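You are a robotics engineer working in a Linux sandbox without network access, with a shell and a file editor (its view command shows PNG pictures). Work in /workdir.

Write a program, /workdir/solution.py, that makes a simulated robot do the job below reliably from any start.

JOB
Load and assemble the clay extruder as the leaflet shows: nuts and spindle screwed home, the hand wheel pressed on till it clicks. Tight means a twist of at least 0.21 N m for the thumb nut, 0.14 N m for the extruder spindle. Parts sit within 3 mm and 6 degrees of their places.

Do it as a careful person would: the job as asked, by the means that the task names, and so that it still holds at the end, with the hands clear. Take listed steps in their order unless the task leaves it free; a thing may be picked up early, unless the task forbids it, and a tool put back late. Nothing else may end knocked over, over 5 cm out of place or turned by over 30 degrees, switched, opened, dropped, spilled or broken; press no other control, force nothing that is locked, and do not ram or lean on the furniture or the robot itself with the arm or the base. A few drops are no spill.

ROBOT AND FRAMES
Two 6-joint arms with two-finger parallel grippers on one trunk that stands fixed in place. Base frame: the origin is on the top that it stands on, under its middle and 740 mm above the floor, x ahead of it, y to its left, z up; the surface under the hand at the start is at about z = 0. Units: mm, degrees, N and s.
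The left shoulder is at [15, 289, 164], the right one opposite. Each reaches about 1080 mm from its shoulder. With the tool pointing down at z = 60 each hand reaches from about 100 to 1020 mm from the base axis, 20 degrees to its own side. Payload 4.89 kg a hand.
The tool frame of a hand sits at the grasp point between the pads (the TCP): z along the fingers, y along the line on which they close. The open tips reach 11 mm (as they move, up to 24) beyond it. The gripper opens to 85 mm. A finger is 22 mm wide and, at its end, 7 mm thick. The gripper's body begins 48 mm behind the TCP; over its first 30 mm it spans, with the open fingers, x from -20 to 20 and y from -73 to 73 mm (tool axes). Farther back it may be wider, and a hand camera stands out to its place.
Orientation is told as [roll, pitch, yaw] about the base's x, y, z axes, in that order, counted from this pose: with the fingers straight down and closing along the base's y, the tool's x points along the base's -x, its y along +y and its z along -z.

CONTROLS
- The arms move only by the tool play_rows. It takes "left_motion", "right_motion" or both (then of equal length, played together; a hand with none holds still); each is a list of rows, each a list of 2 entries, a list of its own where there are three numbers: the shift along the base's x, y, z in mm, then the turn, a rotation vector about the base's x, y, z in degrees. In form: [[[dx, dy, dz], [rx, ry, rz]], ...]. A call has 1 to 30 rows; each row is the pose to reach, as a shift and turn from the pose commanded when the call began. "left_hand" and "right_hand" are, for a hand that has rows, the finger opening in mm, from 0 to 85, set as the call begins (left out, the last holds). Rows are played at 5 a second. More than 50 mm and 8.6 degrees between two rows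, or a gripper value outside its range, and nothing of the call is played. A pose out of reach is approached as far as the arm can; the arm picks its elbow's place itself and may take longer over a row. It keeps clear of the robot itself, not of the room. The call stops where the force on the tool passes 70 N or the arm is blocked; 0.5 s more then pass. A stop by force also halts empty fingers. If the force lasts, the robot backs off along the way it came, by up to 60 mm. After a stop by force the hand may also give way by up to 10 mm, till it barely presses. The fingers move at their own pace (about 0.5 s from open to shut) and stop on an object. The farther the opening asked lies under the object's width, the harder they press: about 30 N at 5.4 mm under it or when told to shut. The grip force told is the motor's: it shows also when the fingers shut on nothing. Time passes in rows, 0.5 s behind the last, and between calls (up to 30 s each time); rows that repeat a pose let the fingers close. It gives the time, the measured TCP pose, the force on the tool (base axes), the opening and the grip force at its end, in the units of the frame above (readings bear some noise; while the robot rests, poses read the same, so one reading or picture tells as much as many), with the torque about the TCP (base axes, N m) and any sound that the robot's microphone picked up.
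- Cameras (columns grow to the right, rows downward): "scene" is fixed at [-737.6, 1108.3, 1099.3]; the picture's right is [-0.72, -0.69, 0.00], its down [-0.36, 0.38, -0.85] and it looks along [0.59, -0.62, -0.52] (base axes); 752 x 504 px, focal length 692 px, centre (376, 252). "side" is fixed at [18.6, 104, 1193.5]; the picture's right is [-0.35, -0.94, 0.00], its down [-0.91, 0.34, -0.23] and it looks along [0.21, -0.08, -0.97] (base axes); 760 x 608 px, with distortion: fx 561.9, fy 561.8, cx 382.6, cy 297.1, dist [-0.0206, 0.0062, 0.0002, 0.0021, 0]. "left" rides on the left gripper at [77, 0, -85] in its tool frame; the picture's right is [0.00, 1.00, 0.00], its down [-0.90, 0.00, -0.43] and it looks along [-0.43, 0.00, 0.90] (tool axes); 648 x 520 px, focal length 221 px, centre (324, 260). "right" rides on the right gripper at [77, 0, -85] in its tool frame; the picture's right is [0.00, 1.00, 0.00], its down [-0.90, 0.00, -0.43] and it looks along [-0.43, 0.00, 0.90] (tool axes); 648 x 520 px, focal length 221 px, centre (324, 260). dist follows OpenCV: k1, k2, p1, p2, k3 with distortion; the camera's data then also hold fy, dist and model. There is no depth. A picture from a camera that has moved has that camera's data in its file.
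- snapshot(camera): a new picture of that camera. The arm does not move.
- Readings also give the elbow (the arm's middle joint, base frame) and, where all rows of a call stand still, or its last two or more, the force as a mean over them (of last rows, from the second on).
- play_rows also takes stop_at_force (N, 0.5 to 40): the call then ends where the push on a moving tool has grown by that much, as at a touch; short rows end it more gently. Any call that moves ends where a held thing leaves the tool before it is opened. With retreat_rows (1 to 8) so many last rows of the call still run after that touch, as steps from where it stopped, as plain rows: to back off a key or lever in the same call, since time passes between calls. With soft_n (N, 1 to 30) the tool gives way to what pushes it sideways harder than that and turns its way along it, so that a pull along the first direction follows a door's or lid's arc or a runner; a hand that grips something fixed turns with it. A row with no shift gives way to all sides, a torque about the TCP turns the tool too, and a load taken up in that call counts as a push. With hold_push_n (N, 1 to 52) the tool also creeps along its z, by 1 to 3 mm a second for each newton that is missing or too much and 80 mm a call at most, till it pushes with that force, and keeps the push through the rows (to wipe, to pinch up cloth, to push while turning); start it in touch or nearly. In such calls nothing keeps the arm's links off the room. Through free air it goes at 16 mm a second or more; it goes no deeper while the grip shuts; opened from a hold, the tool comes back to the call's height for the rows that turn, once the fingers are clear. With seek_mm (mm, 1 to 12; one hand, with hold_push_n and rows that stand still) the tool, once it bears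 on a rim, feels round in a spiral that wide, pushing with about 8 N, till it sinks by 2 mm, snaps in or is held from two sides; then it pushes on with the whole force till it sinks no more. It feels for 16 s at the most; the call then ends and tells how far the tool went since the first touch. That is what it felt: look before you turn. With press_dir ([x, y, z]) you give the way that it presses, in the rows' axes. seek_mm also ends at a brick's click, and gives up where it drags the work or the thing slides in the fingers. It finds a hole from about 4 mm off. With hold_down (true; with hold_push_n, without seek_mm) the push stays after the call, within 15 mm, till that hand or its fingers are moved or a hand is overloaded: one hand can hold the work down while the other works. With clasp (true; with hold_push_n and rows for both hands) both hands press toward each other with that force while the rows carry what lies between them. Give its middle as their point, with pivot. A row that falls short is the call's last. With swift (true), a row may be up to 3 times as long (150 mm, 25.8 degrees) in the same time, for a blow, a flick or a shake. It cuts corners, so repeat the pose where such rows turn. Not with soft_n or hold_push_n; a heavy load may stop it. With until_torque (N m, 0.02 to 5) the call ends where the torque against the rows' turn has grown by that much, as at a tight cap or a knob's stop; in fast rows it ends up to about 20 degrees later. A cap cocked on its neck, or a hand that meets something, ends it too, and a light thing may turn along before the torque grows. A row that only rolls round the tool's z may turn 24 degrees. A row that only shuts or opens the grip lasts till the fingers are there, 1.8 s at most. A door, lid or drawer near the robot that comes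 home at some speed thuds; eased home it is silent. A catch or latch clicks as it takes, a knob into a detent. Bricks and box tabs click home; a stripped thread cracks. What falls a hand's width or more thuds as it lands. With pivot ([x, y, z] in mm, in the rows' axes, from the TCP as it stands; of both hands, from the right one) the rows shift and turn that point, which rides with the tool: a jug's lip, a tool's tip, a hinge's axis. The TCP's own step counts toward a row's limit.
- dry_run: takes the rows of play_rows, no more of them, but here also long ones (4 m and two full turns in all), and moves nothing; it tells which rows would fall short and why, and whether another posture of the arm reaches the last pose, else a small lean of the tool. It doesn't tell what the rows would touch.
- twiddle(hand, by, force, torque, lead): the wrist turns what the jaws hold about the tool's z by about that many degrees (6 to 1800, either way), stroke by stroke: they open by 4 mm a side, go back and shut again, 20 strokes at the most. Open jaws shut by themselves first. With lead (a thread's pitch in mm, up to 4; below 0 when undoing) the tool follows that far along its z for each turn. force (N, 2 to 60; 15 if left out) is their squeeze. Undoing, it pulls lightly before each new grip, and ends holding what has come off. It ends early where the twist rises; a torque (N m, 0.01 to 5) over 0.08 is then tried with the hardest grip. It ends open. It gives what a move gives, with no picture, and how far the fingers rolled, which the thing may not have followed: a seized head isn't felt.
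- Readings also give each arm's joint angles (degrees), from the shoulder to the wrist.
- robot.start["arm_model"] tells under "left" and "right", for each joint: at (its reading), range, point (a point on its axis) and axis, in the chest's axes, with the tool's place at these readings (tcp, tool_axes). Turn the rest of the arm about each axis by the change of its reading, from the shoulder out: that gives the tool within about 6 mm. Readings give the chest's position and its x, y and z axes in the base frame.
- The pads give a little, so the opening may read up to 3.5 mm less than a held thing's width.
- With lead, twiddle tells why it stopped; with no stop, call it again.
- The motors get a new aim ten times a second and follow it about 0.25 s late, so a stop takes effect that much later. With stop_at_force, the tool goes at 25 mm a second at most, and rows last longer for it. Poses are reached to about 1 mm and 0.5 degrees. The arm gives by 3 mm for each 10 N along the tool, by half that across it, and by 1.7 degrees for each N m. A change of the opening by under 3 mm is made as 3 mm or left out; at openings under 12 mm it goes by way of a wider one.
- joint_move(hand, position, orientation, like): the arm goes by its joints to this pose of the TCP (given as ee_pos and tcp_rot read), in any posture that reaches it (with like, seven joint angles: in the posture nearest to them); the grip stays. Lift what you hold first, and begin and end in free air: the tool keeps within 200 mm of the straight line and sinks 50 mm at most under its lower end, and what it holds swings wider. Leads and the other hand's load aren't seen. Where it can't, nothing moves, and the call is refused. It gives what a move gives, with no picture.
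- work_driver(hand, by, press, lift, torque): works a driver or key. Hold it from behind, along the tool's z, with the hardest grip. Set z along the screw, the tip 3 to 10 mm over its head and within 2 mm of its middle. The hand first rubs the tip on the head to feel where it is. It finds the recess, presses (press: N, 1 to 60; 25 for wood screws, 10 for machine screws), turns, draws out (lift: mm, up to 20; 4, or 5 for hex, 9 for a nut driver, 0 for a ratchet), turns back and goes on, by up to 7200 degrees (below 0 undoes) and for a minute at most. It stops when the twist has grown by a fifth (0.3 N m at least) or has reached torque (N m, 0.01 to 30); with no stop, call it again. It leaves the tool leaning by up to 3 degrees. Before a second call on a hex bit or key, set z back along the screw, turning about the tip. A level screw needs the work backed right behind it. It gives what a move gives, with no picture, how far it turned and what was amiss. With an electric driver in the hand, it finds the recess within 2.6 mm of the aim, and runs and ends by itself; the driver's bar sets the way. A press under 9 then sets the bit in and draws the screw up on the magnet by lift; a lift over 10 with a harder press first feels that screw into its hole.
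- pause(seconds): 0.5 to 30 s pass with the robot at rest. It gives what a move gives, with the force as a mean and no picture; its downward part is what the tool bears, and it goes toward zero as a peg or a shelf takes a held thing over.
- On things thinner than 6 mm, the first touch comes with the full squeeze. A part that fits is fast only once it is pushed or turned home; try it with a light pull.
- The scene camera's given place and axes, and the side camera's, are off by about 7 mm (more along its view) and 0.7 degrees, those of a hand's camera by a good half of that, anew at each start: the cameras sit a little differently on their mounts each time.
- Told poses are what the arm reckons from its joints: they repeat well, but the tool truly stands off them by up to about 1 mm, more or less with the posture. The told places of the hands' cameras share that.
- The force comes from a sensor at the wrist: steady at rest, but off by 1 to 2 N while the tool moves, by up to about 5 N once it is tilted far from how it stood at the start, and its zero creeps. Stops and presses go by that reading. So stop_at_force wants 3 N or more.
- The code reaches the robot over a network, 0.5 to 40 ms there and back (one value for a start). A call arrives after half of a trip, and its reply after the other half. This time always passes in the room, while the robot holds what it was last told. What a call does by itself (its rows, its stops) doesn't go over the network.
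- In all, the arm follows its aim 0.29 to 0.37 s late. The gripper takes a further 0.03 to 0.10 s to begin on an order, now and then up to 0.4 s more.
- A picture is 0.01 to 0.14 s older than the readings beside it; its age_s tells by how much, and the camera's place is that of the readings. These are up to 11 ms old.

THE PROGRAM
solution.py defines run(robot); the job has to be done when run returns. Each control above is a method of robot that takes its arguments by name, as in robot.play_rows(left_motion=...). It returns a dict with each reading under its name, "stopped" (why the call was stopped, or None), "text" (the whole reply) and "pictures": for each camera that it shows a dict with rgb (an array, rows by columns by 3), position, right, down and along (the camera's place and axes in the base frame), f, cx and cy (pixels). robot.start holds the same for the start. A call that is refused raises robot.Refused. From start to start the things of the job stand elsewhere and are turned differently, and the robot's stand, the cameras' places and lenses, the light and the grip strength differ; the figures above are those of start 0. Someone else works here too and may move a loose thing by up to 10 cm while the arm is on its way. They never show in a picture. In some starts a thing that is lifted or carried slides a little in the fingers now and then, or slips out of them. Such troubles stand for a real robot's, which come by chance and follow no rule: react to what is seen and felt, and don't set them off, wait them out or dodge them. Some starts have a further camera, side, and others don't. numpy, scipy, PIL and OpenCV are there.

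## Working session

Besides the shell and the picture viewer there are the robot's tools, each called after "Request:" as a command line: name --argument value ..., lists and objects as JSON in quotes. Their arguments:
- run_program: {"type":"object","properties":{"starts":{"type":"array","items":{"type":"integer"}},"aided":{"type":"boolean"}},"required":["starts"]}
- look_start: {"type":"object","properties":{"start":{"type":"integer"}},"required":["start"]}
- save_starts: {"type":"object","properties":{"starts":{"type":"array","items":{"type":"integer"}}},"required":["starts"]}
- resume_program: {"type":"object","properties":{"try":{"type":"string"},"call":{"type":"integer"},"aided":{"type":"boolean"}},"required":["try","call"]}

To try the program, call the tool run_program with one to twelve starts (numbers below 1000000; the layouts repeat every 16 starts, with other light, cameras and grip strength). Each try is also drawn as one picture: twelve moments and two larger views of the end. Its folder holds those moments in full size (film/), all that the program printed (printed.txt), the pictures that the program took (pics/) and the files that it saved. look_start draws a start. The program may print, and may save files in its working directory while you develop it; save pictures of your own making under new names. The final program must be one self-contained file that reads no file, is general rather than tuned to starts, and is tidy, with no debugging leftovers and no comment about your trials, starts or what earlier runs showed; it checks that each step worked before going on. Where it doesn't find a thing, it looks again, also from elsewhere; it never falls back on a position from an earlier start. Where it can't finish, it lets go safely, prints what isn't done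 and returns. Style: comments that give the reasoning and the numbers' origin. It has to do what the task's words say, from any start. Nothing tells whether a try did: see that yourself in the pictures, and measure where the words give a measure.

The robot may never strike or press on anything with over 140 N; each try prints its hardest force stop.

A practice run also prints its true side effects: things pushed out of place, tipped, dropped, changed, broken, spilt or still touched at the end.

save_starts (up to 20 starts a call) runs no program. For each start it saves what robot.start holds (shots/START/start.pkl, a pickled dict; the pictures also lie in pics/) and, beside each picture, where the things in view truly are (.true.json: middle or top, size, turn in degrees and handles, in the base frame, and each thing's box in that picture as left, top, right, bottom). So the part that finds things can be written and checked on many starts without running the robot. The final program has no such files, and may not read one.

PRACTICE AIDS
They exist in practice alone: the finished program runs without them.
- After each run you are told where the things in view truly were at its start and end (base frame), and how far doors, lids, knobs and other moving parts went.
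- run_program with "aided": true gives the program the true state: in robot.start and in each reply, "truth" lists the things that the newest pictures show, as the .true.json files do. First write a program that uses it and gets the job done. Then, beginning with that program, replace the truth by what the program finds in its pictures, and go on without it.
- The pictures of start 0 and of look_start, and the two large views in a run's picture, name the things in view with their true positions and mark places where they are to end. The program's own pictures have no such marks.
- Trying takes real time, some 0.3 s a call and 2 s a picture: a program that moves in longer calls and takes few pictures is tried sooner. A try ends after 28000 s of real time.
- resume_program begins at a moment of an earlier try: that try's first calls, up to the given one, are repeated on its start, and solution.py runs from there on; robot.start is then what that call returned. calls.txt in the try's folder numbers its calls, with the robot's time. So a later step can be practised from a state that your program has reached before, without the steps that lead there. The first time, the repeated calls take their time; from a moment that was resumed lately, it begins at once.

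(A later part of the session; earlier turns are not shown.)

```bash
cd /workdir && cat src/c_vision.py src/c_vision2.py
```

```text
# ---------------------------------------------------------------------------------------------
# Fitting shapes to pictures
# ---------------------------------------------------------------------------------------------

FINGER_ROW = 278    # the fingers cover the picture from here down, at any opening
FAINT_EDGE = 0.012  # relative contrast per pixel; grain stays below it, the clear barrel above


def sample(image, pixels):
    flat = pixels.reshape(-1, pixels.shape[-2], 2).astype(np.float32)
    values = cv2.remap(image, flat, None, cv2.INTER_LINEAR, borderMode=cv2.BORDER_REPLICATE)
    return values.reshape(pixels.shape[:-1] + image.shape[2:])


class View:
    """A hand camera's picture. The arm holds the camera's measured offset from its told place."""

    def __init__(self, picture, arm, between_fingers=False):
        self.arm, self.last_row = arm, 400 if between_fingers else FINGER_ROW
        axes = np.stack([picture[key] for key in ("right", "down", "along")], axis=1)
        self.told = Pose(picture["position"], Rotation.from_matrix(axes).as_matrix())
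        self.focal = np.array([picture["f"], picture.get("fy", picture["f"])])
        self.centre = np.array([picture["cx"], picture["cy"]]) - 0.5    # in array indices
        self.distortion = picture.get("dist")
        image = cv2.GaussianBlur(picture["rgb"][:self.last_row + 8].astype(np.float32), (0, 0), 0.7) + 4
        self.image = image / np.median(image[:FINGER_ROW], axis=(0, 1))     # the table turns grey
        # Colour counts for more than brightness, since shadows make edges of brightness only.
        mixed = self.image @ np.array([[1, 1, 1], [4, -4, 0], [0, -4, 4]], np.float32).T / 3
        light = cv2.GaussianBlur(mixed[..., 0], (0, 0), 6)[..., None] + 0.2
        self.slopes = [cv2.Scharr(mixed, -1, *way, scale=1 / 32) / light for way in ((1, 0), (0, 1))]

    @property
    def camera(self):
        return self.told @ self.arm.mount

    def project(self, points, camera=None):
        local = (camera or self.camera).into(points)
        flat = local[..., :2] / np.maximum(local[..., 2:], 1e-3)
        if self.distortion is not None:
            k1, k2, p1, p2, k3 = self.distortion
            flat = np.clip(flat, -2, 2)
            r2 = np.sum(flat ** 2, axis=-1, keepdims=True)
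            flat = (flat * (1 + r2 * (k1 + r2 * (k2 + r2 * k3)) + 2 * (flat @ (p2, p1))[..., None])
                    + r2 * (p2, p1))
        return flat * self.focal + self.centre

    def shows(self, pixels):
        return np.all((pixels > 3) & (pixels < (self.image.shape[1] - 4, self.last_row)), axis=-1)

    def trace(self, kind, pose, covers=()):
        """The visible edge points in the thing's frame, their pixels, and the normals there."""
        dashes = kind.outline(pose.into(self.camera.p))
        for solid in covers:
            dashes = dashes[~solid.hides(self.camera.p, pose.out_of(dashes[:, 0]))]
        pixels = self.project(pose.out_of(dashes))
        normals = unit((pixels[:, 1] - pixels[:, 0])[:, ::-1] * (1, -1) + 1e-12)
        return dashes[:, 0], pixels[:, 0], normals

    def contrast(self, pixels, normals):
        """How fast the colour changes across an edge, and along it."""
        dx, dy = (sample(slope, pixels) for slope in self.slopes)
        nx, ny = normals[..., :1].astype(np.float32), normals[..., 1:].astype(np.float32)
        return np.linalg.norm(dx * nx + dy * ny, axis=-1), np.linalg.norm(dy * nx - dx * ny, axis=-1)

    def nearest_edges(self, pixels, normals, reach):
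        """How far off along each normal a strong edge lies, and how surely it is one (0 to 1)."""
        steps = np.linspace(-reach - 0.5, reach + 0.5, 17)
        normals = normals[:, None]
        across, along = self.contrast(pixels[:, None] + steps[:, None] * normals, normals)
        peaks = (across[:, 1:-1] >= across[:, :-2]) & (across[:, 1:-1] > across[:, 2:])
        best = np.argmax(peaks * across[:, 1:-1] / (1 + (2 * steps[1:-1] / reach) ** 2), axis=1) + 1
        each = np.arange(len(best))
        before, peak, after = (across[each, best + shift] for shift in (-1, 0, 1))
        vertex = np.clip(0.5 * (before - after) / np.minimum(before - 2 * peak + after, -1e-6), -1, 1)
        sure = peaks.any(axis=1) * np.maximum(edgeness(peak, along[each, best]), 0)
        return steps[best] + vertex * (steps[1] - steps[0]), sure


def edgeness(across, along):
    """Near 1 on a clear edge that runs the right way, about 0 on grain and bare table."""
    return (across ** 2 - along ** 2) / (across ** 2 + along ** 2 + FAINT_EDGE ** 2)


def grid(reach, step, first=(1, 0, 0), second=(0, 1, 0)):
    """Shifts that cover a disc."""
    steps = np.arange(-(reach // step), reach // step + 1) * step
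    pairs = np.array([pair for pair in itertools.product(steps, steps) if np.hypot(*pair) <= reach])
    return pairs @ np.array([first, second], float)


def search(kind, poses, shifts, views, covers=()):
    """Of these poses, each under all these shifts, the one whose edges fit the pictures best."""
    scores = np.zeros((len(poses), len(shifts)))
    for view, (row, pose) in itertools.product(views, enumerate(poses)):
        points, _, normals = view.trace(kind, pose, covers)
        if len(points):
            thin = slice(None, None, len(points) // 130 + 1)
            pixels = view.project(pose.out_of(points[thin]) + shifts[:, None])
            across, along = view.contrast(pixels, normals[thin])
            strength = edgeness(across, along) * np.minimum(across / FAINT_EDGE + 2, 12) ** 0.5
            scores[row] += np.mean(strength * view.shows(pixels), axis=1)
    row, column = np.unravel_index(np.argmax(scores), scores.shape)
    return poses[row].shifted(shifts[column])


def fit(kind, pose, views, leeway, axes=np.eye(3), covers=(), calibrate=False, reaches=(2.5, 1.5, 1.5)):
    """Draw the outline onto the edges in the pictures, by robust least squares.

    leeway tells how far the pose may be off: three shifts and three turns along axes, 0 where it
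    is known. With calibrate, the camera's mount is fitted too. Returns the pose, and the share
    of the outline that lies on edges.
    """
    arm = views[0].arm
    mount_leeway = (3, 3, 7, 0.3, 0.3, 0.3) if calibrate else (0,) * 6      # as the task gives it
    basis = np.array([row for row in np.diag([*leeway, *mount_leeway]) if row.any()], float).reshape(-1, 12)
    start, mount, x, quality = pose, arm.mount, np.zeros(len(basis)), 0.0

    def state(x):
        step = x @ basis
        return start.nudged(step[:6], axes), mount.nudged(step[6:])

    for reach in reaches:
        nearby = [state(x + 1e-3 * row) for row in np.eye(len(x))]
        misses, weights, slopes = [], [], []
        for view in views:
            points, pixels, normals = view.trace(kind, pose, covers)
            points, pixels, normals = (a[view.shows(pixels)] for a in (points, pixels, normals))
            if len(points):
                miss, sure = view.nearest_edges(pixels, normals, reach)
                moved = [view.project(p.out_of(points), view.told @ m if calibrate else None)
                         for p, m in nearby]
                slopes.append(np.sum((np.reshape(moved, (len(x), *pixels.shape)) - pixels) * normals, -1))
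                misses.append(miss)
                weights.append(sure)
        if not misses:
            return pose, 0.0
        miss, sure, slope = np.concatenate(misses), np.concatenate(weights), np.hstack(slopes) * 1e3
        step = np.zeros(len(x))
        for _ in range(5):
            weight = sure / (1 + ((miss - step @ slope) / (0.3 * reach)) ** 2)
            # Neighbouring points err alike, so each counts as if it were good to one pixel.
            step = np.linalg.solve(slope * weight @ slope.T + np.eye(len(x)), slope * weight @ miss - x)
        x = x + step
        quality = np.mean(sure / (1 + ((miss - step @ slope) / 0.7) ** 4))
        pose, arm.mount = state(x)
    return pose, quality


# ---------------------------------------------------------------------------------------------
# Finding things
# ---------------------------------------------------------------------------------------------

CELL = 3
MAP = np.stack(np.meshgrid(np.arange(-130, 720, CELL), np.arange(-670, 670, CELL), 12, indexing="ij"),
               axis=-1)[:, :, 0].astype(float)      # the reachable table, at the parts' mid-height


def hue_of(colour):
    return np.log(colour[..., [0, 2]] / colour[..., 1:2])


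def top_view(views, covers):
    """The table from above: hue against the surroundings, and how busy with edges each spot is.

    The median over the views removes glints, the arms and their shadows.
    """
    layers = []
    for view in views:
        eye, pixels = view.camera.p, view.project(MAP)
        seen = view.shows(pixels) & (np.linalg.norm(MAP - eye, axis=-1) < 1.75 * eye[2])
        for solid in covers:
            seen[seen] = ~solid.hides(eye, MAP[seen])
        busy = cv2.GaussianBlur(np.hypot(*view.slopes)[..., 0], (0, 0), 1.5)
        layer = np.dstack([hue_of(sample(view.image, pixels)), sample(busy, pixels)])
        layers.append(np.where(seen[..., None], layer, np.inf))
    layers = np.sort(layers, axis=0)
    count = np.isfinite(layers).sum(axis=0, keepdims=True)
    median = np.nan_to_num(np.take_along_axis(layers, count // 2, axis=0)[0], posinf=0)
    coarse = np.clip(median * 400 + 128, 0, 255).astype(np.uint8)
    return (median - (cv2.medianBlur(coarse, 61) - 128.0) / 400) * (count[0] > 0)



def blurred(values, sigma):
    return cv2.GaussianBlur(values.astype(np.float32), (0, 0), sigma / CELL)


def likeness(kind, top, taken):
    """How much the table looks like this kind of thing around each cell, from 0 to about 1."""
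    free = np.all([solid.distance(MAP) > 8 for solid in taken], axis=0)
    busy = np.clip(top[..., 2] / 0.04, 0, 1) * free
    # The table's edges and the floor's joints make nets far larger than any part.
    _, labels, sizes, _ = cv2.connectedComponentsWithStats(np.uint8(busy > 0.4))
    clutter = (sizes[:, 2:4].max(axis=1) > 260 / CELL)[labels] & (labels > 0)
    free = free * np.clip(1 - 6 * blurred(clutter, 15), 0.2, 1)
    if kind is SPINDLE:     # it mirrors the table's hue, but its flutes and thread are busy
        return blurred(busy * free, 10)
    size = np.linalg.norm(kind.hue)
    share = top[..., :2] @ kind.hue / size ** 2
    stray = np.linalg.norm(top[..., :2] - np.minimum(share, 2)[..., None] * kind.hue, axis=-1)
    alike = np.clip(share / 0.7, 0, 1) * np.exp(-(stray / (0.3 * size + 0.02)) ** 2) * free
    return blurred(alike, max(kind.solids[0].half[:2]) / 2) * np.minimum(1, 8 * blurred(busy, 15))


def peaks(values, count):
    """The places of the highest values on the map, at least 25 mm apart."""
    values = values.copy()
    for _ in range(count):
        place = MAP[np.unravel_index(np.argmax(values), values.shape)]
        if values.max() < 0.1:
            return
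        yield place
        values[np.linalg.norm(MAP - place, axis=-1) < 25] = 0


def nearest_views(views, point, covers, count=6):
    clear = [view for view in views if view.shows(view.project(point))
             and not any(solid.hides(view.camera.p, point) for solid in covers)]
    return sorted(clear, key=lambda view: np.linalg.norm(view.camera.p - point))[:count]


def resting_poses(kind, place):
    """The poses in which a thing may rest on the table here, in steps of about 3 mm at its ends."""
    x, y, _ = place
    if kind is SPINDLE:     # on its head's rim and its tip
        return [Pose((x, y, 13), spin(angle) @ turn((0, 81, 0))) for angle in range(0, 360, 8)]
    step = 200 / max(kind.solids[0].half[:2])
    return [Pose((x, y, 0), spin(angle)) for angle in np.arange(0, kind.period or 1, step)]


def find(kind, top, views, covers, others):
    """The pose of the best match for this kind on the free table, or None if none is plain."""
    best, best_quality = None, kind.plain
    for place in peaks(likeness(kind, top, covers + others), 2 if kind in (YOKE, STAND) else 7):
        near = nearest_views(views, place, covers)
        if len(near) > 1:
            reach, step = (26, 2) if kind in (YOKE, STAND, SPINDLE, BARREL) else (12, 1.5)
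            pose = search(kind, resting_poses(kind, place), grid(reach, step), near, covers)
            pose, quality = fit(kind, pose, near, (3, 3, 0, 0, 0, 5), covers=covers, reaches=(3, 2, 1.5))
            if quality > best_quality:
                best, best_quality = pose, quality
        if best_quality > kind.plain + 0.2:     # more than a thing of any other shape gets
            break
    return best


def find_leaflet(views):
    """The leaflet's pose, or None. Its card lies where every view shows print, and faces the robot."""
    face = CARD.pose.out_of(np.array(list(itertools.product([0], range(-195, 196, 30), range(-140, 101, 48)))))
    places = MAP[150::5, 70:-70:5].reshape(-1, 1, 3) * (1, 1, 0)    # beyond the stand
    angles = range(-40, 41, 8)
    points = np.concatenate([places + face @ spin(angle).T for angle in angles])
    least = np.full(points.shape[:2], np.inf)
    for view in views:
        printed = cv2.blur(np.float32(np.hypot(*view.slopes)[..., 0] > 0.02), (25, 25))
        pixels = view.project(points)
        least = np.fmin(least, np.where(view.shows(pixels), np.minimum(sample(printed, pixels), 0.2), np.inf))
    row, column = divmod(np.argmax(np.nan_to_num(least, posinf=0.08).sum(axis=1)), len(places))
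    poses = [Pose(places[column, 0], spin(angles[row] + change)) for change in range(-8, 9)]
    pose = search(LEAFLET, poses, grid(40, 2.5), views)
    pose, quality = fit(LEAFLET, pose, views, (5, 5, 0, 0, 0, 1), reaches=(4, 2.5, 1.5))
    return pose if quality > LEAFLET.plain else None


def calibrate(stand, views):
    """Fit one camera's mount and the stand's pose together; returns the quality of the fit."""
    arm, fits = views[0].arm, []
    # The outline can catch on a neighbouring edge, so a poor fit is begun again from other offsets.
    for offset in np.vstack([np.zeros(3), np.diag([4, 4, 9]), -np.diag([4, 4, 9])]):
        arm.mount = Pose(offset)
        pose, quality = fit(STAND, stand, views, (10, 10, 0, 0, 0, 5), calibrate=True,
                            reaches=(8, 6, 4, 3, 2, 1.5, 1.5, 1.5))
        fits.append((quality, pose, arm.mount))
        if quality > 0.6:
            break
    quality, arm.stand, arm.mount = max(fits, key=lambda entry: entry[0])
    return quality
```

```bash
cd /workdir && cat src/d_motion.py
```

```text
# ---------------------------------------------------------------------------------------------
# Moving an arm
# ---------------------------------------------------------------------------------------------

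TABLE = box(4000, 4000, -100, 0)
TRAVEL_GAP = 14     # kept from all things while crossing the table: survey error plus cut corners
LEAST_GAP = 0.5     # on the slow way in and out; the hand's model has its own margins


def fingertip(opening):
    """How far the tips reach beyond the TCP: the fingers swing on links of 57.5 mm."""
    return np.sqrt(57.5 ** 2 - (opening / 2 - 5.7) ** 2) - 33


def hand_balls(opening):
    """Balls (x, y, z, radius) in the tool frame that cover the hand, more amply toward the back."""
    y, z = opening / 2, fingertip(opening)
    finger = [(x, y + 3.5, z - 3.5, 3.5) for x in (-7.5, 0, 7.5)]
    finger += [(x, y + 7, z - back, 7.5) for x in (-5, 5) for back in (13, 23, 33)]
    finger += [(x, y + 17, z - 53, 16) for x in (-7, 7)]
    finger += [(0, 25, -72, 24), (0, 53, -80, 25)]
    body = [(0, 0, -back, 46) for back in (112, 145, 178)]
    fittings = [(-40, 0, -100, 29), (55, 0, -112, 20), (81, 0, -96, 28)]    # side box and camera
    mirrored = [(x, -y, z, radius) for x, y, z, radius in finger]
    return np.array(finger + mirrored + body + fittings)


class Arm:
    """One arm: its shape, collision-free routes, and the robot's calls that move it.

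    The link lengths and joint ranges are those of robot.start["arm_model"]. They serve to keep
    the wrist off the room; whether the robot is in its own way is left to dry_run.
    """

    def __init__(self, robot, name):
        self.robot, self.name, self.reply = robot, name, robot.start
        self.side = 1 if name == "left" else -1
        self.base = np.array([60.0, 420.0 * self.side, 164.0])
        self.mount = Pose()     # the camera's true place, seen from its told one
        self.stand = None       # the stand's pose as this arm reckons it

    def reading(self, key):
        return self.reply[f"{self.name}_{key}"]

    @property
    def pose(self):
        angles = Rotation.from_euler("xyz", self.reading("tcp_rot"), degrees=True)
        return Pose(self.reading("ee_pos"), angles.as_matrix() @ DOWN)

    def wrist(self, p, axis):
        """The wrist's centre, the arm's forward and sideways directions, and joint 5's axis."""
        centre = p - 242 * axis
        x, y, _ = centre - self.base
        heading = np.arctan2(y, x) + self.side * np.arcsin(min(1.0, 134 / np.hypot(x, y)))
        forward = np.array([np.cos(heading), np.sin(heading), 0])
        sideways = np.array([-forward[1], forward[0], 0])
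        return centre, forward, sideways, unit(np.cross(axis, sideways))

    def roll(self, pose):
        """The last joint's angle, counted like yaw."""
        hinge = self.wrist(pose.p, pose.axis)[3]
        return np.degrees(np.arctan2(-hinge @ pose.R[:, 1], -hinge @ pose.R[:, 0]))

    def rolled(self, p, roll, axis=-UP):
        """The pose with this tool axis and this angle of the last joint."""
        x = -self.wrist(np.array(p, float), axis)[3]
        return Pose(p, np.stack([x, np.cross(axis, x), axis], axis=1) @ spin(-roll))

    def link_balls(self, pose):
        """Balls that cover wrist and forearm, or None where the joints can't take the pose."""
        centre, forward, sideways, hinge = self.wrist(pose.p, pose.axis)
        bend = centre - 100 * hinge
        ahead, above = (bend - self.base) @ forward, (bend - self.base)[2]
        span = np.hypot(ahead, above)
        near_singular = abs(pose.axis @ sideways) > 0.9 or (centre - self.base) @ forward < 60
        if near_singular or not 130 < span < 790 or abs(self.roll(pose)) > 168:
            return None
        lift = np.arctan2(above, ahead) + np.arccos((425 ** 2 - 392 ** 2 + span ** 2) / (850 * span))
        elbow = self.base + 425 * (np.cos(lift) * forward + np.sin(lift) * UP)
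        forearm = np.linspace(bend + 127 * self.side * sideways, elbow, 6)
        centres = np.vstack([centre, bend, (centre + bend) / 2, (bend + forearm[0]) / 2, forearm])
        return np.column_stack([centres, np.full(len(centres), 70)])

    def gaps(self, poses, opening, solids, load=None):
        """The least gap to each solid over these poses; load holds balls in the tool frame."""
        links = [self.link_balls(pose) for pose in poses]
        if any(balls is None for balls in links):
            return np.full(len(solids), -np.inf)
        hand = hand_balls(opening) if load is None else np.vstack([hand_balls(opening), load])
        balls = np.vstack(links + [np.column_stack([pose.out_of(hand[:, :3]), hand[:, 3]])
                                   for pose in poses])
        return np.array([(solid.distance(balls[:, :3]) - balls[:, 3]).min() for solid in solids])

    def line(self, start, end, step=40):
        """Poses from after start to end; the last joint turns the way that its range allows."""
        rolls = self.roll(start), self.roll(end)
        count = int(np.linalg.norm(end.p - start.p) / step + 1)
        while True:
            poses = [self.rolled(start.p + s * (end.p - start.p), rolls[0] + s * (rolls[1] - rolls[0]),
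                                 unit(start.axis + s * (end.axis - start.axis)))
                     for s in np.arange(1, count + 1) / count]
            widest = max(turn_between(a.R, b.R) for a, b in zip([start] + poses, poses))
            if widest < 8.3 or count > 150:       # a row may turn by 8.6 degrees
                return poses
            count = int(count * widest / 8) + 1

    def rows(self, poses):
        """The poses as rows, counted from where the tool is, with no jump at half a turn."""
        now, rows, last = self.pose, [], np.zeros(3)
        for pose in poses:
            vector = Rotation.from_matrix(pose.R @ now.R.T).as_rotvec(degrees=True)
            if np.linalg.norm(vector - last) > 180 and np.linalg.norm(vector) > 1:
                vector = vector - 360 * unit(vector)
            rows.append([(pose.p - now.p).tolist(), vector.tolist()])
            last = vector
        return {f"{self.name}_motion": rows}

    def reaches(self, legs):
        """Ask the robot whether it can follow these legs; each is thinned to fit 30 rows."""
        poses = []
        for leg in legs:
            poses += leg[::-1][::-(-len(leg) // (30 // len(legs)))][::-1]
        try:
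            return "every row is in reach" in self.robot.dry_run(**self.rows(poses))["text"]
        except self.robot.Refused:
            return False

    def legs(self, corners):
        return [self.line(a, b) for a, b in zip(corners, corners[1:])]

    def hub(self, height, roll=0):
        """A pose well away from the mast and both arm bases, where the tool can turn freely."""
        return self.rolled((360, 170 * self.side, height), roll)

    def could_reach(self, poses):
        """Whether the robot can take these poses in turn when it comes from well above."""
        above = poses[0].raised(max(0, 330 - poses[0].p[2]))
        start = self.pose.raised(max(0, 330 - self.pose.p[2]))
        return self.reaches(self.legs([self.pose, start, self.hub(330, self.roll(above)), above] + poses))

    def route(self, end, opening, solids, load=None):
        """Legs up, across and down to end, at the lowest height that clears everything."""
        start = self.pose
        if np.linalg.norm(end.p[:2] - start.p[:2]) < 12 and turn_between(start.R, end.R) < 8:
            legs = self.legs([start, end])
            if self.gaps(legs[0], opening, solids).min() > LEAST_GAP and self.reaches(legs):
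                return legs
        lowest = max(start.p[2], end.p[2])
        heights = [lowest] + [z for z in (130, 180, 230, 280, 330, 380, 430) if z > lowest]
        for by_hub, height in itertools.product((False, True), heights):
            tops = [pose.raised(height - pose.p[2]) for pose in (start, end)]
            hubs = [self.hub(height, self.roll(top)) for top in tops] if by_hub else []
            legs = self.legs([start, tops[0]] + hubs + [tops[1], end])
            across = [tops[0]] + sum(legs[1:-1], [])
            if (self.gaps(across, opening, solids, load).min() > TRAVEL_GAP
                    and self.gaps(legs[-1], opening, solids).min() > LEAST_GAP
                    and self.reaches(legs)):
                return legs
        return None

    def call(self, control, **arguments):
        """Run a control of the robot; returns why it was stopped, or None."""
        self.reply = getattr(self.robot, control)(**arguments)
        return self.reply["stopped"]

    def follow(self, poses, **options):
        for first in range(0, len(poses), 30):
            stopped = self.call("play_rows", **self.rows(poses[first:first + 30]), **options)
            if stopped:
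                return stopped
        return None

    def slide(self, end, step=20, **options):
        """A straight move; returns why it was stopped, or None."""
        return self.follow(self.line(self.pose, end, step), **options)

    def settle(self, pose):
        """Take out the millimetre by which a move misses its pose."""
        for _ in range(3):
            if np.linalg.norm(pose.p - self.pose.p) < 0.25 and turn_between(pose.R, self.pose.R) < 0.2:
                return
            self.slide(pose)

    def travel(self, end, solids, load=None):
        legs = self.route(end, self.reading("opening"), solids, load)
        if legs is None:
            raise NoWay(f"the {self.name} hand finds no free way")
        for leg in legs:
            idle = len(leg) == 1 and np.linalg.norm(leg[0].p - self.pose.p) < 2 and leg is not legs[-1]
            if not idle and self.follow(self.line(self.pose, leg[-1])):
                raise Failure(f"the {self.name} hand was stopped on its way: {self.reply['stopped']}")

    def grip(self, opening):
        self.follow([self.pose] * 3, **{f"{self.name}_hand": float(np.clip(opening, 0, 85))})


    def look(self, between_fingers=False):
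        picture = self.robot.snapshot(camera=self.name)["pictures"][self.name]
        return View(picture, self, between_fingers)

    def holds(self, width):
        """The fingers press at this width; on nothing they reach the opening asked."""
        return abs(self.reading("opening") - width) < 3 and self.reading("finger_force") > 8

    def feel(self, end, force=5):
        """Move at 10 mm a second, and tell whether something was touched on the way."""
        return self.slide(end, step=2, stop_at_force=force) is not None

    def push(self, force, **options):
        """Press straight down for a second, or for as long as a seek takes."""
        self.follow([self.pose] * 5, hold_push_n=force, press_dir=[0, 0, -1], **options)
```

```bash
cd /workdir && cat src/e_job.py
```

```text
# ---------------------------------------------------------------------------------------------
# The job
# ---------------------------------------------------------------------------------------------

@dataclass
class Step:
    """How one part is held and where it goes. Heights are those of its origin, over the table."""
    kind: Kind
    width: float        # the opening that the fingers read on it
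    grip: float         # the middle of the pads' contact, over its origin
    depth: float        # how far the tips reach beyond that
    rim: float          # here it would meet the rim, if it were off its place
    release: float      # here it is let go
    home: float         # here it ends
    y: float = 0        # its place along the stand
    spin: float = 0
    pitch: float = 0    # of its thread
    torque: float = 0   # a third more than the task's least, for the sensor's noise


# The fingers don't fit into the barrel: billets and piston are let go 9 mm inside its mouth.
STEPS = [
    Step(DIE, 34.8, 8.5, 4, 66, 63, 63),
    Step(BARREL, 44.8, 60, 12, 75, 66, 66),
    Step(PINK, 33.3, 16, 5, 140, 131, 75),
    Step(YELLOW, 33.3, 16, 5, 140, 131, 97),
    Step(PISTON, 34.8, 15, 4.5, 140, 132, 119.5),
    Step(YOKE, 30, 6, 3.5, 168.5, 140, 140, spin=90),
    Step(NUT, 27.8, 11, 5.5, 168.5, 158.5, 150, y=-50, pitch=1.3, torque=0.28),
    Step(NUT, 27.8, 11, 5.5, 168.5, 158.5, 150, y=50, pitch=1.3, torque=0.28),
    Step(SPINDLE, 25.5, 0, 8, 201.5, 200.5, 190.5, pitch=2.5, torque=0.2),
    Step(WHEEL, 49.6, 11, 7, 211, 200, 199),
]

SQUEEZE = 6     # under the part's width, the fingers press with their full 30 N
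HOVER = 60      # back from a grasp, the camera sees the whole part above the fingers
UNKNOWN = box(4000, 4000, -100, 270)    # until the table is surveyed: nothing on it is taller
# Places (x, y, yaw) of the left hand, mirrored for the right, from which the cameras cover the table.
OUTLOOKS = [(440, 150, 0), (260, 120, 0), (340, 330, 0), (280, 130, -90), (280, 280, 90), (300, 270, 140)]


def heading(vector):
    return np.degrees(np.arctan2(vector[1], vector[0]))


def grasps(step, pose, leans):
    """Tool poses that close level across the part, leaning about the line on which they close."""
    if pose.tilt > 45:
        yaws = heading(pose.axis) + np.array([0, 180])
    elif step.kind is YOKE:
        yaws = heading(pose.R[:, 0]) + np.array([0, 180])
    else:
        yaws = range(0, 360, 15)
    middle = pose.out_of(step.grip * UP)
    for yaw, lean in itertools.product(yaws, leans):
        # A leaning pad takes the part 6 mm from its lower corner, which stays 2.5 mm off the table.
        R = spin(yaw) @ turn((0, lean, 0)) @ DOWN
        depth = min(step.depth, (middle[2] - 2.5 - 6 * abs(R[2, 0])) / -R[2, 2])
        yield Pose(middle + R @ (5 * np.sign(lean), 0, depth - fingertip(step.width)), R)


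def load_balls(kind, held):
    points = np.concatenate([solid.edges(UP)[::4, 0] for solid in kind.solids])
    return np.column_stack([held.out_of(points), np.full(len(points), 2)])


class Job:
    def __init__(self, robot):
        self.arms = [Arm(robot, "left"), Arm(robot, "right")]
        self.arm = self.arms[1]     # the arm at work; the other is parked
        self.fixtures = []          # stand and leaflet
        self.loose = []             # as last seen
        self.fitted = []
        self.surveys = 0

    # ----- Getting about

    def covers(self):
        return MAST + ARM_FEET + solids_of(self.fixtures + self.fitted)

    def obstacles(self, but=None):
        if len(self.fixtures) < 2:
            return [UNKNOWN]
        return [TABLE] + self.covers() + solids_of(thing for thing in self.loose if thing is not but)

    def park(self):
        self.arm.travel(self.arm.rolled((400, 430 * self.arm.side, 330), 0), self.obstacles())

    def use(self, arm):
        if arm is not self.arm:
            self.park()
            self.arm = arm

    def views_from(self, poses):
        """Pictures from those of the poses that the arm can get to."""
        views = []
        for pose in poses:
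            try:
                self.arm.travel(pose, self.obstacles())
            except NoWay:
                continue
            views.append(self.arm.look())
        return views

    # ----- Looking

    def survey(self):
        """Pictures of the whole table, each time from other places."""
        shift = ((0, 0, 0), (45, 40, 25), (-30, -45, -25))[self.surveys % 3]
        self.surveys += 1
        views = []
        for arm in sorted(self.arms, key=lambda arm: arm is not self.arm):
            self.use(arm)
            views += self.views_from(Pose((x, y * arm.side, 320), spin(yaw * arm.side) @ DOWN)
                                     for x, y, yaw in np.add(OUTLOOKS, shift))
        return views

    def circle_stand(self):
        """Pictures of the stand from all round and from two heights, which tell the camera's mount."""
        centre = self.arm.stand.p
        poses = [self.arm.rolled(centre + height * UP, roll)
                 for roll, height in zip((0, -75, -150, 150, 75, 20), (215, 265) * 3)]
        return self.views_from(pose.shifted(-35 * pose.R[:, 0]) for pose in poses)

    def take_stock(self, views):
        """Find everything that isn't fitted yet."""
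        covers, self.loose = self.covers(), []
        top = top_view(views, covers)
        wanted = list(LOOSE)
        for thing in self.fitted:
            wanted.remove(thing.kind)
        for kind in wanted:
            pose = find(kind, top, views, covers, solids_of(self.loose))
            if pose:
                self.loose.append(Thing(kind, pose))
        return len(self.loose) == len(wanted)

    def calibrated(self, stand, views):
        owns = [[view for view in views if view.arm is arm] for arm in self.arms]
        return all(own and calibrate(stand, own) > 0.45 for own in owns)

    def get_bearings(self):
        """Find stand and leaflet from high up; after that the hands may come closer."""
        self.use(self.arms[0])
        views, covers = [], self.covers()
        for _ in range(3):
            views += self.survey()
            stand = find(STAND, top_view(views, covers), views, covers, [])
            stand = stand and Pose(stand.p, spin((heading(stand.R[:, 0]) + 90) % 180 - 90))
            leaflet = stand and self.calibrated(stand, views) and find_leaflet(views)
            if leaflet:
                break
        else:
            raise Failure("the stand or the leaflet is not to be seen")
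        self.fixtures = [Thing(STAND, self.arm.stand), Thing(LEAFLET, leaflet)]
        for arm in sorted(self.arms, key=lambda arm: arm is not self.arm):
            self.use(arm)
            views += self.circle_stand()
        if not self.calibrated(self.arm.stand, views):
            raise Failure("the cameras can't be calibrated on the stand")
        self.fixtures[0].pose = self.arm.stand
        if not self.take_stock(views):
            self.take_stock(views + self.survey())

    def locate(self, thing):
        """Measure a thing from the hover over it."""
        kind, views, covers = thing.kind, [self.arm.look()], self.covers()
        turns = range(-6, 7, 3) if kind.period or thing.pose.tilt > 45 else [0]
        poses = [Pose(thing.pose.p, spin(angle) @ thing.pose.R) for angle in turns]
        pose = search(kind, poses, grid(9, 1), views, covers)
        pose, quality = fit(kind, pose, views, (3, 3, 0, 0, 0, 4 * (len(turns) > 1)), covers=covers)
        if quality < 0.8 * kind.plain:
            raise Failure(f"the {kind.name} isn't where it was seen")
        thing.pose = pose

    def seat(self, step, height, angle=0):
        return self.arm.stand @ Pose((0, step.y, height), spin(step.spin + angle))

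    def inspect(self, step):
        """The pose of the part on or near its seat, from two opposite sides; None if it isn't there."""
        arm, kind, home = self.arm, step.kind, self.seat(step, step.home)
        above = np.array([*home.p[:2], max(215, step.release + 90)])
        rolls = sorted((-60, 120) if arm.roll(arm.pose) > 0 else (60, -120),
                       key=lambda roll: abs(roll - arm.roll(arm.pose)))
        views = self.views_from(arm.rolled(above, roll) for roll in rolls)
        if not views:
            raise Failure("the stand can't be looked at")
        covers = solids_of(thing for thing in self.fixtures + self.fitted if not thing.kind.clear)
        heights = np.arange(-1, step.rim - step.home + 3, 1.5)
        shifts = np.concatenate([grid(5, 1) + height * UP for height in heights])
        poses = [self.seat(step, step.home, angle) for angle in np.arange(0, kind.period % 180 or 1, 6)]
        pose = search(kind, poses, shifts, views, covers)
        pose, quality = fit(kind, pose, views, (2, 2, 2, 2, 2, 4 * bool(kind.period)), covers=covers)
        return pose if quality > 0.8 * kind.plain else None

    # ----- Planning

    def ranked(self, tools, opening, solids, approach):
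        """The tool poses whose approach is free; first those that are upright and have room."""
        rated = []
        for tool in tools:
            gaps = self.arm.gaps(approach(tool), opening, solids)
            if gaps.min() > LEAST_GAP:
                crowding = np.sum(np.maximum(0, 15 - gaps[1:]) ** 2)        # the table comes first
                rated.append((crowding + 5 * tool.tilt + abs(self.arm.roll(tool)) / 20, tool))
        return [tool for _, tool in sorted(rated, key=lambda pair: pair[0])]

    def picks(self, thing, step, pose, leans, opening):
        def approach(tool):
            return [tool, tool.backed(HOVER / 2), tool.backed(HOVER)]

        def in_sight(tool):
            eye = tool.backed(HOVER).out_of(np.array([77, 0, -85]))     # the camera, as the task gives it
            return not any(solid.hides(eye, pose.p + ring(15, 5, 6)).any() for solid in MAST)

        tools = filter(in_sight, grasps(step, pose, leans))
        return self.ranked(tools, opening, self.obstacles(but=thing), approach)

    def drops(self, thing, step, held, goals):
        """The goals that the arm can bring the held part to, best first."""
        def approach(tool):
            return [tool.raised(height) for height in (0, 20, 50, 100)]

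        tools = [tool for tool in (goal @ held.inverse() for goal in goals) if tool.axis[2] < -0.64]
        for tool in self.ranked(tools, step.width + 10, self.obstacles(but=thing), approach)[:5]:
            if self.arm.could_reach([tool.raised(HOVER), tool]):
                yield tool @ held

    def seats(self, thing, step):
        return [self.seat(step, step.release, angle) for angle in np.arange(0, 360, step.kind.period or 15)]

    def spare_places(self, thing, step):
        """Poses on the open table from which the part can be taken straight to its seat."""
        spots = np.array(list(itertools.product(range(220, 481, 20), range(-360, 361, 20), [12])), float)
        room = np.min([solid.distance(spots) for solid in self.obstacles(but=thing)[1:]], axis=0)
        score = np.minimum(room, 110) - 0.1 * np.linalg.norm(spots - self.arm.hub(0).p, axis=1)
        poses = resting_poses(step.kind, spots[np.argmax(score)])
        poses = [pose for pose in poses[:1] for angle in range(0, 360, 20)
                 for pose in [Pose(pose.p, spin(angle) @ pose.R)]]
        if step.kind in (YOKE, SPINDLE):
            return [pose for pose in poses
                    if self.picks(thing, step, pose, self.direct_leans(thing), step.width + 18)]
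        return poses

    @staticmethod
    def direct_leans(thing):
        """The spindle lies down: the hand leans half of the way to take it, and the rest to set it."""
        return (40, 34, 46) if thing.kind is SPINDLE else (0,)

    def plan(self, thing, step):
        """Choose arm, grasp and goal: the seat if a direct grasp is free, else a spare place."""
        bias = 60 * self.arm.side       # both arms reach the middle; don't change for little
        arms = self.arms[::1 if thing.pose.p[1] + bias > 0 else -1]
        ways = [(self.seats, self.direct_leans(thing)), (self.spare_places, (0, 20, -20, 35, -35, 45))]
        if thing.kind is not SPINDLE and thing.pose.tilt > 45:
            ways = ways[1:]
        for (goals_for, leans), arm, margin in itertools.product(ways, arms, (18, 9)):
            if thing.pose.p[1] * arm.side < -220:
                continue
            self.use(arm)
            goals = goals_for(thing, step)
            for grasp in self.picks(thing, step, thing.pose, leans, step.width + margin):
                held = grasp.inverse() @ thing.pose
                if arm.could_reach([grasp.backed(HOVER), grasp]):
                    for goal in self.drops(thing, step, held, goals):
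                        return held, step.width + margin, goal, goals_for == self.seats
        raise Failure(f"no hand can take the {thing.kind.name} where it is")

    # ----- Handling

    def take(self, thing, step):
        """Pick the part up; returns its pose in the tool frame, its goal, and whether that is the seat."""
        for _ in range(3):
            held, opening, goal, direct = self.plan(thing, step)
            arm, planned = self.arm, thing.pose
            arm.grip(opening)
            arm.travel((planned @ held.inverse()).backed(HOVER), self.obstacles())
            self.locate(thing)
            if np.linalg.norm(thing.pose.p - planned.p) < 5:
                break
        grasp = thing.pose @ held.inverse()
        if (arm.slide(grasp.backed(30), stop_at_force=6) or arm.slide(grasp, step=4, stop_at_force=6)):
            raise Failure(f"the fingers met something on their way to the {thing.kind.name}")
        arm.settle(grasp)
        arm.grip(step.width - SQUEEZE)
        if not arm.holds(step.width):
            raise Failure(f"the fingers didn't get the {thing.kind.name}")
        held = arm.pose.inverse() @ thing.pose
        self.note("grasped", thing, held)
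        arm.slide(arm.pose.raised(5).backed(HOVER - 5), step=10)
        self.note("lifted", thing, held)
        return held, goal, direct

    def note(self, *arguments):
        pass

    def measure_in_hand(self, thing, step, held):
        """The part may have slid or swung between the pads, but not across them."""
        arm = self.arm
        if not arm.holds(step.width):
            raise Failure(f"the {thing.kind.name} slipped out of the fingers")
        self.note("carried", thing, held)
        return held

    def carry(self, thing, step, held, goal, height):
        """Bring the part this high over its goal; returns the tool's pose at the goal."""
        arm = self.arm
        arm.travel((goal @ held.inverse()).raised(height + 15), self.obstacles(but=thing),
                   load_balls(thing.kind, held))
        held = self.measure_in_hand(thing, step, held)
        tool = goal @ held.inverse()
        arm.slide(tool.raised(height), step=5)
        arm.settle(tool.raised(height))
        return tool

    def let_go(self, step):
        arm = self.arm
        arm.grip(step.width + 10)
        arm.slide(arm.pose.backed(HOVER), step=10)

    def set_down(self, thing, step, held, goal):
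        tool = self.carry(thing, step, held, goal, 15)
        self.arm.feel(tool.raised(-2), force=4)
        self.let_go(step)
        thing.pose = goal

    def insert(self, thing, step, held, goal):
        """Lower the part by feel; where it meets the rim, feel round for the way in."""
        arm = self.arm
        tool = self.carry(thing, step, held, goal, step.rim - step.release + 10)
        touched = arm.feel(tool.raised(-1.5))
        self.note("felt", thing, tool, touched)
        if step.kind is SPINDLE or arm.pose.p[2] - tool.p[2] > 1.5:
            arm.push(10, seek_mm=5)
            self.note("sought", thing, tool, [v for k, v in arm.reply.items() if "first touch" in k])
        self.let_go(step)
        thing.pose = goal

    def bring(self, thing, step):
        for _ in range(4):
            held, goal, direct = self.take(thing, step)
            if direct:
                return self.insert(thing, step, held, goal)
            self.set_down(thing, step, held, goal)
        raise Failure(f"the {thing.kind.name} can't be taken the right way")

    def come_over(self, thing, tool, opening):
        self.arm.grip(opening)
        self.arm.travel(tool.raised(30), self.obstacles())

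    def screw(self, thing, step):
        """Turn the part till the wrist feels the torque; it has to be down at its seat by then."""
        arm = self.arm
        height = thing.pose.p[2] + step.grip - step.depth + 1 + fingertip(step.width)
        tool = arm.rolled((*self.seat(step, 0).p[:2], height), 0)
        self.come_over(thing, tool, step.width + 14)
        if arm.slide(tool, step=4, stop_at_force=6):
            raise Failure(f"the fingers can't get round the {thing.kind.name}")
        arm.settle(tool)
        for _ in range(6):      # a call makes 2.5 turns, and the nuts need 7
            stopped = arm.call("twiddle", hand=arm.name, by=1800, force=15, torque=step.torque,
                               lead=step.pitch)
            self.note("twiddled", thing, tool, stopped)
            if stopped:
                break
        arm.slide(arm.pose.raised(HOVER), step=10)
        return "torque asked for" in (stopped or "")

    def press(self, thing, step):
        """Press on the part's middle with shut fingertips; returns whether it clicked."""
        arm = self.arm
        top = max(solid.pose.p[2] + solid.half[2] for solid in step.kind.solids)
        tool = arm.rolled((*self.seat(step, 0).p[:2], thing.pose.p[2] + top + fingertip(0)), 0)
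        self.come_over(thing, tool, 0)
        arm.slide(tool.raised(8), step=5)
        arm.feel(tool.raised(-3), force=4)
        arm.push(35 if step.kind is WHEEL else 6)
        clicked = "heard" in arm.reply
        self.note("pressed", thing, tool, arm.reply.get("heard"))
        arm.slide(arm.pose.raised(HOVER), step=10)
        return clicked

    # ----- The steps

    def nearest(self, step):
        """The loose part of this kind that lies nearest to its seat, looked for anew if need be."""
        for _ in range(3):
            things = [thing for thing in self.loose if thing.kind is step.kind]
            if things:
                return min(things, key=lambda thing: np.linalg.norm(thing.pose.p - self.seat(step, 0).p))
            self.take_stock(self.survey())
        raise Lost(f"the {step.kind.name} is not to be seen")

    def assemble(self, step):
        thing, fast = None, not (step.torque or step.kind is WHEEL)
        engaged = False
        for _ in range(8):
            try:
                if not engaged:
                    thing = self.nearest(step)
                    self.bring(thing, step)
                elif step.torque:
                    fast = self.screw(thing, step)
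                else:
                    fast = self.press(thing, step) or fast
            except Lost:
                raise
            except Failure as trouble:
                print(f"Trying again: {trouble}.")
                self.note("trouble", thing)
                self.let_go(step)
            pose = self.inspect(step)
            self.note("inspected", thing, pose and self.seat(step, step.home).inverse() @ pose)
            if pose is None:
                self.loose = [other for other in self.loose if other.kind is not step.kind]
                engaged = False
                continue
            thing.pose = pose
            x, y, z = self.seat(step, step.home).into(pose.p)
            engaged = np.hypot(x, y) < 2.5 and pose.tilt < 6
            if engaged and fast and z < 2:
                self.loose.remove(thing)
                self.fitted.append(thing)
                return
        raise Failure(f"the {step.kind.name} doesn't go home")


def run(robot):
    job = Job(robot)
    try:
        job.get_bearings()
        for step in STEPS:
            job.assemble(step)
        print("The extruder is loaded and assembled.")
    except (Failure, robot.Refused) as trouble:
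        left = ", ".join(step.kind.name for step in STEPS[len(job.fitted):])
        print(f"Stopped: {trouble}. Not done: {left}.")
    job.park()
```

```bash
cd /workdir && cat dev/hook.py dev/lg.py dev/vis.py dev/t_insp.py dev/t_in3.py; ls runs/017_start31 runs/017_start31/*/ | head -60
```

```text
# ===== development hook (not part of the final program) =====
import pickle, time, traceback
np.set_printoptions(precision=1, suppress=True, linewidth=200)
_LOG = []
import builtins, re
_F = []
def print(*a, **k):
    t = re.sub(r'array|np.float64|[(),\']', '', ' '.join(map(str, a))); t = re.sub(r'\[ +', '[', re.sub(r'(?<=\S)  +', ' ', t))
    if not _F: _F.append(open('trace.txt', 'w'))
    _F[0].write(t + '\n'); _F[0].flush()
    if t.startswith(('Trying', 'Stopped', 'The ', 'real', 'Traceback')): builtins.print(t[:1500])
_NAMES = {DIE:'star die',BARREL:'extruder barrel',PINK:'pink clay billet',YELLOW:'yellow clay billet',PISTON:'extruder piston',YOKE:'extruder yoke',NUT:'thumb nut',SPINDLE:'extruder spindle',WHEEL:'hand wheel'}
class _Robot:
    def __init__(s, r): s.r = r; s.start = r.start; s.Refused = r.Refused; s.n = 0; s.tag = ''; s.job = None; s.truth = None; s.heard=[]
    def __getattr__(s, name):
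        def f(**k):
            out = getattr(s.r, name)(**k)
            s.n += 1
            if name == 'snapshot':
                a = [a for a in s.job.arms if a.name == k['camera']][0]; p = dict(out['pictures'][a.name]); s.truth = out.get('truth')
                import sys
                fr = [sys._getframe(i).f_code.co_name for i in (2, 3)]
                p['rgb'] = cv2.imencode('.png', p['rgb'])[1]
                p.update(tag=s.tag or fr[fr[0] == 'views_from'], cam=a.name, truth=s.truth, tool=(a.pose.p, a.pose.R), opening=a.reading('opening'), mount=(a.mount.p, a.mount.R), stand=a.stand and (a.stand.p, a.stand.R), step=len(s.job.fitted), n=s.n, extra=s.__dict__.get('extra'))
                _LOG.append(p)
            elif name != 'dry_run':
                if out.get('heard'): print('   heard', out['heard'], 'call', s.n)
                if out['stopped'] and name != 'twiddle' and 'changed by as much' not in out['stopped']: print('   stop', s.n, out['stopped'].split('): ')[-1][:110])
            return out
        return f
def _v6(p): return np.r_[p.p, Rotation.from_matrix(p.R).as_rotvec(degrees=True)]
def _truth(r, thing, near):
    ts = [t for t in r.truth or [] if t['name'] == _NAMES.get(thing.kind)]
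    return min(ts, key=lambda t: np.linalg.norm(np.array(t['centre']) - near)) if ts else None
def _note(job, what, thing, *a):
    arm = job.arm; r = arm.robot; head = f"{r.n:4} {arm.name[0]} {thing.kind.name[:6] if thing else '':6} {what}"
    if what in ('grasped', 'lifted', 'carried'):
        r.tag = what; r.extra = (a[0].p, a[0].R); arm.look(); r.tag = ''; r.extra = None
        pose = arm.pose @ a[0]; mid = {DIE:6,BARREL:37,PINK:11,YELLOW:11,PISTON:9.5,YOKE:5,NUT:8,SPINDLE:-15.5,WHEEL:10}[thing.kind]
        c = pose.out_of(mid * UP); t = _truth(r, thing, c)
        print(head, arm.pose.p if what == 'grasped' else '', 'lean %.0f' % arm.pose.tilt, 'op', arm.reading('opening'), arm.reading('finger_force'), t and ('err', (t['centre'] - c) @ arm.pose.R, 'tilt', t['tilt'], round(pose.tilt)))
    elif what in ('felt', 'sought', 'twiddled', 'pressed'):
        print(head, arm.pose.p - a[0].p, 'F', arm.reading('ft_force'), str(a[1])[:200])
    elif what == 'inspected':
        t = _truth(r, thing, job.arm.stand.p + 130 * UP) if thing else None
        print(head, a[0] and _v6(a[0]), t and (np.array(t['centre']) - arm.stand.p, t['tilt']))
    else: print(head, *a)
Job.note = _note
_init = Job.__init__
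def _init2(s, robot): _init(s, robot); robot.job = s
Job.__init__ = _init2
_run = run
def run(robot):
    t0 = time.time()
    try: _run(_Robot(robot))
    except Exception: print(traceback.format_exc())
    finally: pickle.dump(_LOG, open('log.pkl', 'wb')); print('real', round(time.time() - t0))
exec(open('/workdir/dev/vis.py').read())
src=open('/workdir/src/d_motion.py').read(); exec(src); exec(open('/workdir/src/e_job.py').read())
def log(run):
    return pickle.load(open(glob.glob(f'/workdir/runs/{run}*/log.pkl')[0],'rb'))
def view(p,between=None):
    a=FakeArm(p['cam']); a.mount=Pose(*p['mount']); a.stand=p['stand'] and Pose(*p['stand']); q=dict(p); q['rgb']=cv2.imdecode(p['rgb'],1)
    v=View(q,a,p['tag'] in('grasped','lifted','carried','measure_in_hand') if between is None else between); v.pic=q; v.tag=p['tag']; v.tool=Pose(*p['tool']); return v
import sys; sys.path.insert(0,'/workdir/dev')
from data import *
import time
for f in ('a_geometry','b_things','c_vision','c_vision2'): exec(open(f'/workdir/src/{f}.py').read())
class FakeArm:
    def __init__(s,name): s.name=name; s.mount=Pose()
def dataset(s):
    D=load(s); arms={h:FakeArm(h) for h in('left','right')}; V=[]
    for p in D['pics']:
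        v=View(p,arms[p['cam']]); v.tag=p['tag']; v.pic=p; V.append(v)
    return D['T'],arms,V
def draw(v,kind,pose,k=4,half=60,covers=()):
    pts,u,n=v.trace(kind,pose,covers); c=np.clip(u.mean(0).astype(int),half,(648-half,520-half)) if len(u) else np.array([324,260]); o=c-half
    im=up(bgr(v.pic)[o[1]:o[1]+2*half,o[0]:o[0]+2*half],k)
    for a in u: cv2.circle(im,tuple((((a-o+.5)*k-.5)*8).round().astype(int).tolist()),6,(0,255,0),-1,cv2.LINE_AA,3)
    return im
def yaw(pose): return np.degrees(np.arctan2(pose.R[1,0],pose.R[0,0]))
def vec(m): return np.r_[m.p,Rotation.from_matrix(m.R).as_rotvec(degrees=True)]
np.set_printoptions(precision=2,suppress=True,linewidth=170)
KINDS={'star die':DIE,'extruder barrel':BARREL,'pink clay billet':PINK,'yellow clay billet':YELLOW,'extruder piston':PISTON,'extruder yoke':YOKE,'thumb nut A':NUT,'thumb nut B':NUT,'extruder spindle':SPINDLE,'hand wheel':WHEEL,'blue clay billet':BLUE,'ribbon die':RIBBON,'spindle rest':REST}
def calibrated(s):
    cal=pickle.load(open('/workdir/tmp/cal.pkl','rb')); T,arms,V=dataset(s)
    for h,a in arms.items(): c=cal[s,h]; a.mount=Pose(*c[:2]); a.stand=Pose(*c[2:])
    return T,arms,V
def true_leaflet(T): L=T['leaflet']; return Pose((*L['centre'][:2],0),spin(L['yaw']+90))
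exec(open('/workdir/dev/lg.py').read())
Q={}
for run in sorted(glob.glob('/workdir/runs/01[67]*/log.pkl')):
  L=[p for p in pickle.load(open(run,'rb')) if p['tag']=='inspect']
  pairs=[(a,b) for a,b in zip(L,L[1:]) if b['n']-a['n']<8 and a['step']==b['step']]; done=set()
  for a,b in pairs:
    V=[view(a),view(b)]; st=V[0].arm.stand
    for i in (a['step'],a['step']+1):
        if i>9 or (i,a['step']) in done: continue
        done.add((i,a['step'])); step=STEPS[i]; kind=step.kind
        seat=lambda s,h,an=0: st@Pose((0,s.y,h),spin(s.spin+an))
        covers=solids_of([Thing(STAND,st)]+[Thing(s.kind,seat(s,s.home)) for s in STEPS[:i] if not s.kind.clear])
        shifts=np.concatenate([grid(5,1)+h*UP for h in np.arange(-1,step.rim-step.home+3,1.5)])
        pose=search(kind,[seat(step,step.home,an) for an in np.arange(0,kind.period%180 or 1,6)],shifts,V,covers)
        pose,q=fit(kind,pose,V,(2,2,2,2,2,4*bool(kind.period)),covers=covers)
        body=kind.solids[0]; top=body.pose.p[2]+body.half[2]; r=min(body.half[:2])
        h=np.mean([hue_of(np.median(sample(v.image,v.project(pose.out_of(ring(.8*r,top,16)))),0)) for v in V],0)
        ts=[t for t in a['truth'] if KINDS.get(t['name'],NUT if 'nut' in t['name'] else None) is kind and np.hypot(*(t['centre']-seat(step,0).p)[:2])<10]
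        Q.setdefault((i,bool(ts)),[]).append(f"{q:.2f}({h[0]:.2f},{h[1]:.2f})")
for k in sorted(Q): print(STEPS[k[0]].kind.name[:6],k[1],*Q[k])
exec(open('/workdir/dev/lg.py').read())
ims=[]
for run in sorted(glob.glob('/workdir/runs/01[67]*/log.pkl')):
  L=pickle.load(open(run,'rb'))
  for p in L:
    if p['step']==8 and p['tag'] in('grasped','lifted','carried'):
        v=view(p); K=SPINDLE; p0=v.tool@Pose(*p['extra']); ax=v.tool.R
        p1=search(K,[p0.nudged([0,0,0,0,a,0],ax) for a in range(-14,15,2)],grid(6,0.7,ax[:,0],ax[:,2]),[v])
        p2,q=fit(K,p1,[v],(2,0.7,2,0,3,0),axes=ax)
        p3,q3=fit(K,p0,[v],(2,0.7,2,0,5,0),axes=ax,reaches=(7,5,4,2.5,1.5,1.5))
        t=[t for t in p['truth'] if t['name']=='extruder spindle'][0]
        e1=p0.axis; e2=np.cross(ax[:,1],e1); B=np.stack([e1,e2],1)
        f=lambda q:np.r_[(q.out_of(-15.5*UP)-p0.out_of(-15.5*UP))@B,(Rotation.from_matrix(q.R@p0.R.T).as_rotvec(degrees=True)@ax)[1],(q.out_of(-51.5*UP)-p0.out_of(-51.5*UP))@e2].round(1)
        print(run[-10:-8],p['tag'][:4],'true',((t['centre']-p0.out_of(-15.5*UP))@B).round(1),t['tilt']-round(p0.tilt),'| s',f(p2),round(q,2),'| f',f(p3),round(q3,2))
        if p['tag']=='carried': ims.append(draw(v,K,p2,3,80))
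montage(ims,3,'tmp/a.png')
runs/017_start31:
calls.txt
film
film.png
log.pkl
pics
printed.txt
solution.py
trace.txt

runs/017_start31/film/:
00_0s.png
01_41s.png
02_94s.png
03_158s.png
04_230s.png
05_323s.png
06_443s.png
07_682s.png
08_1031s.png
09_1217s.png
10_1435s.png
11_1618s.png

runs/017_start31/pics/:
000_left.json
000_left.png
000_right.json
000_right.png
000_scene.json
000_scene.png
000_side.json
000_side.png
009_left.json
009_left.png
013_left.json
013_left.png
018_left.json
018_left.png
022_left.json
022_left.png
027_left.json
027_left.png
031_left.json
031_left.png
040_right.json
040_right.png
045_right.json
045_right.png
049_right.json
049_right.png
054_right.json
054_right.png
059_right.json
059_right.png
063_right.json
063_right.png
069_right.json
069_right.png
075_right.json
```

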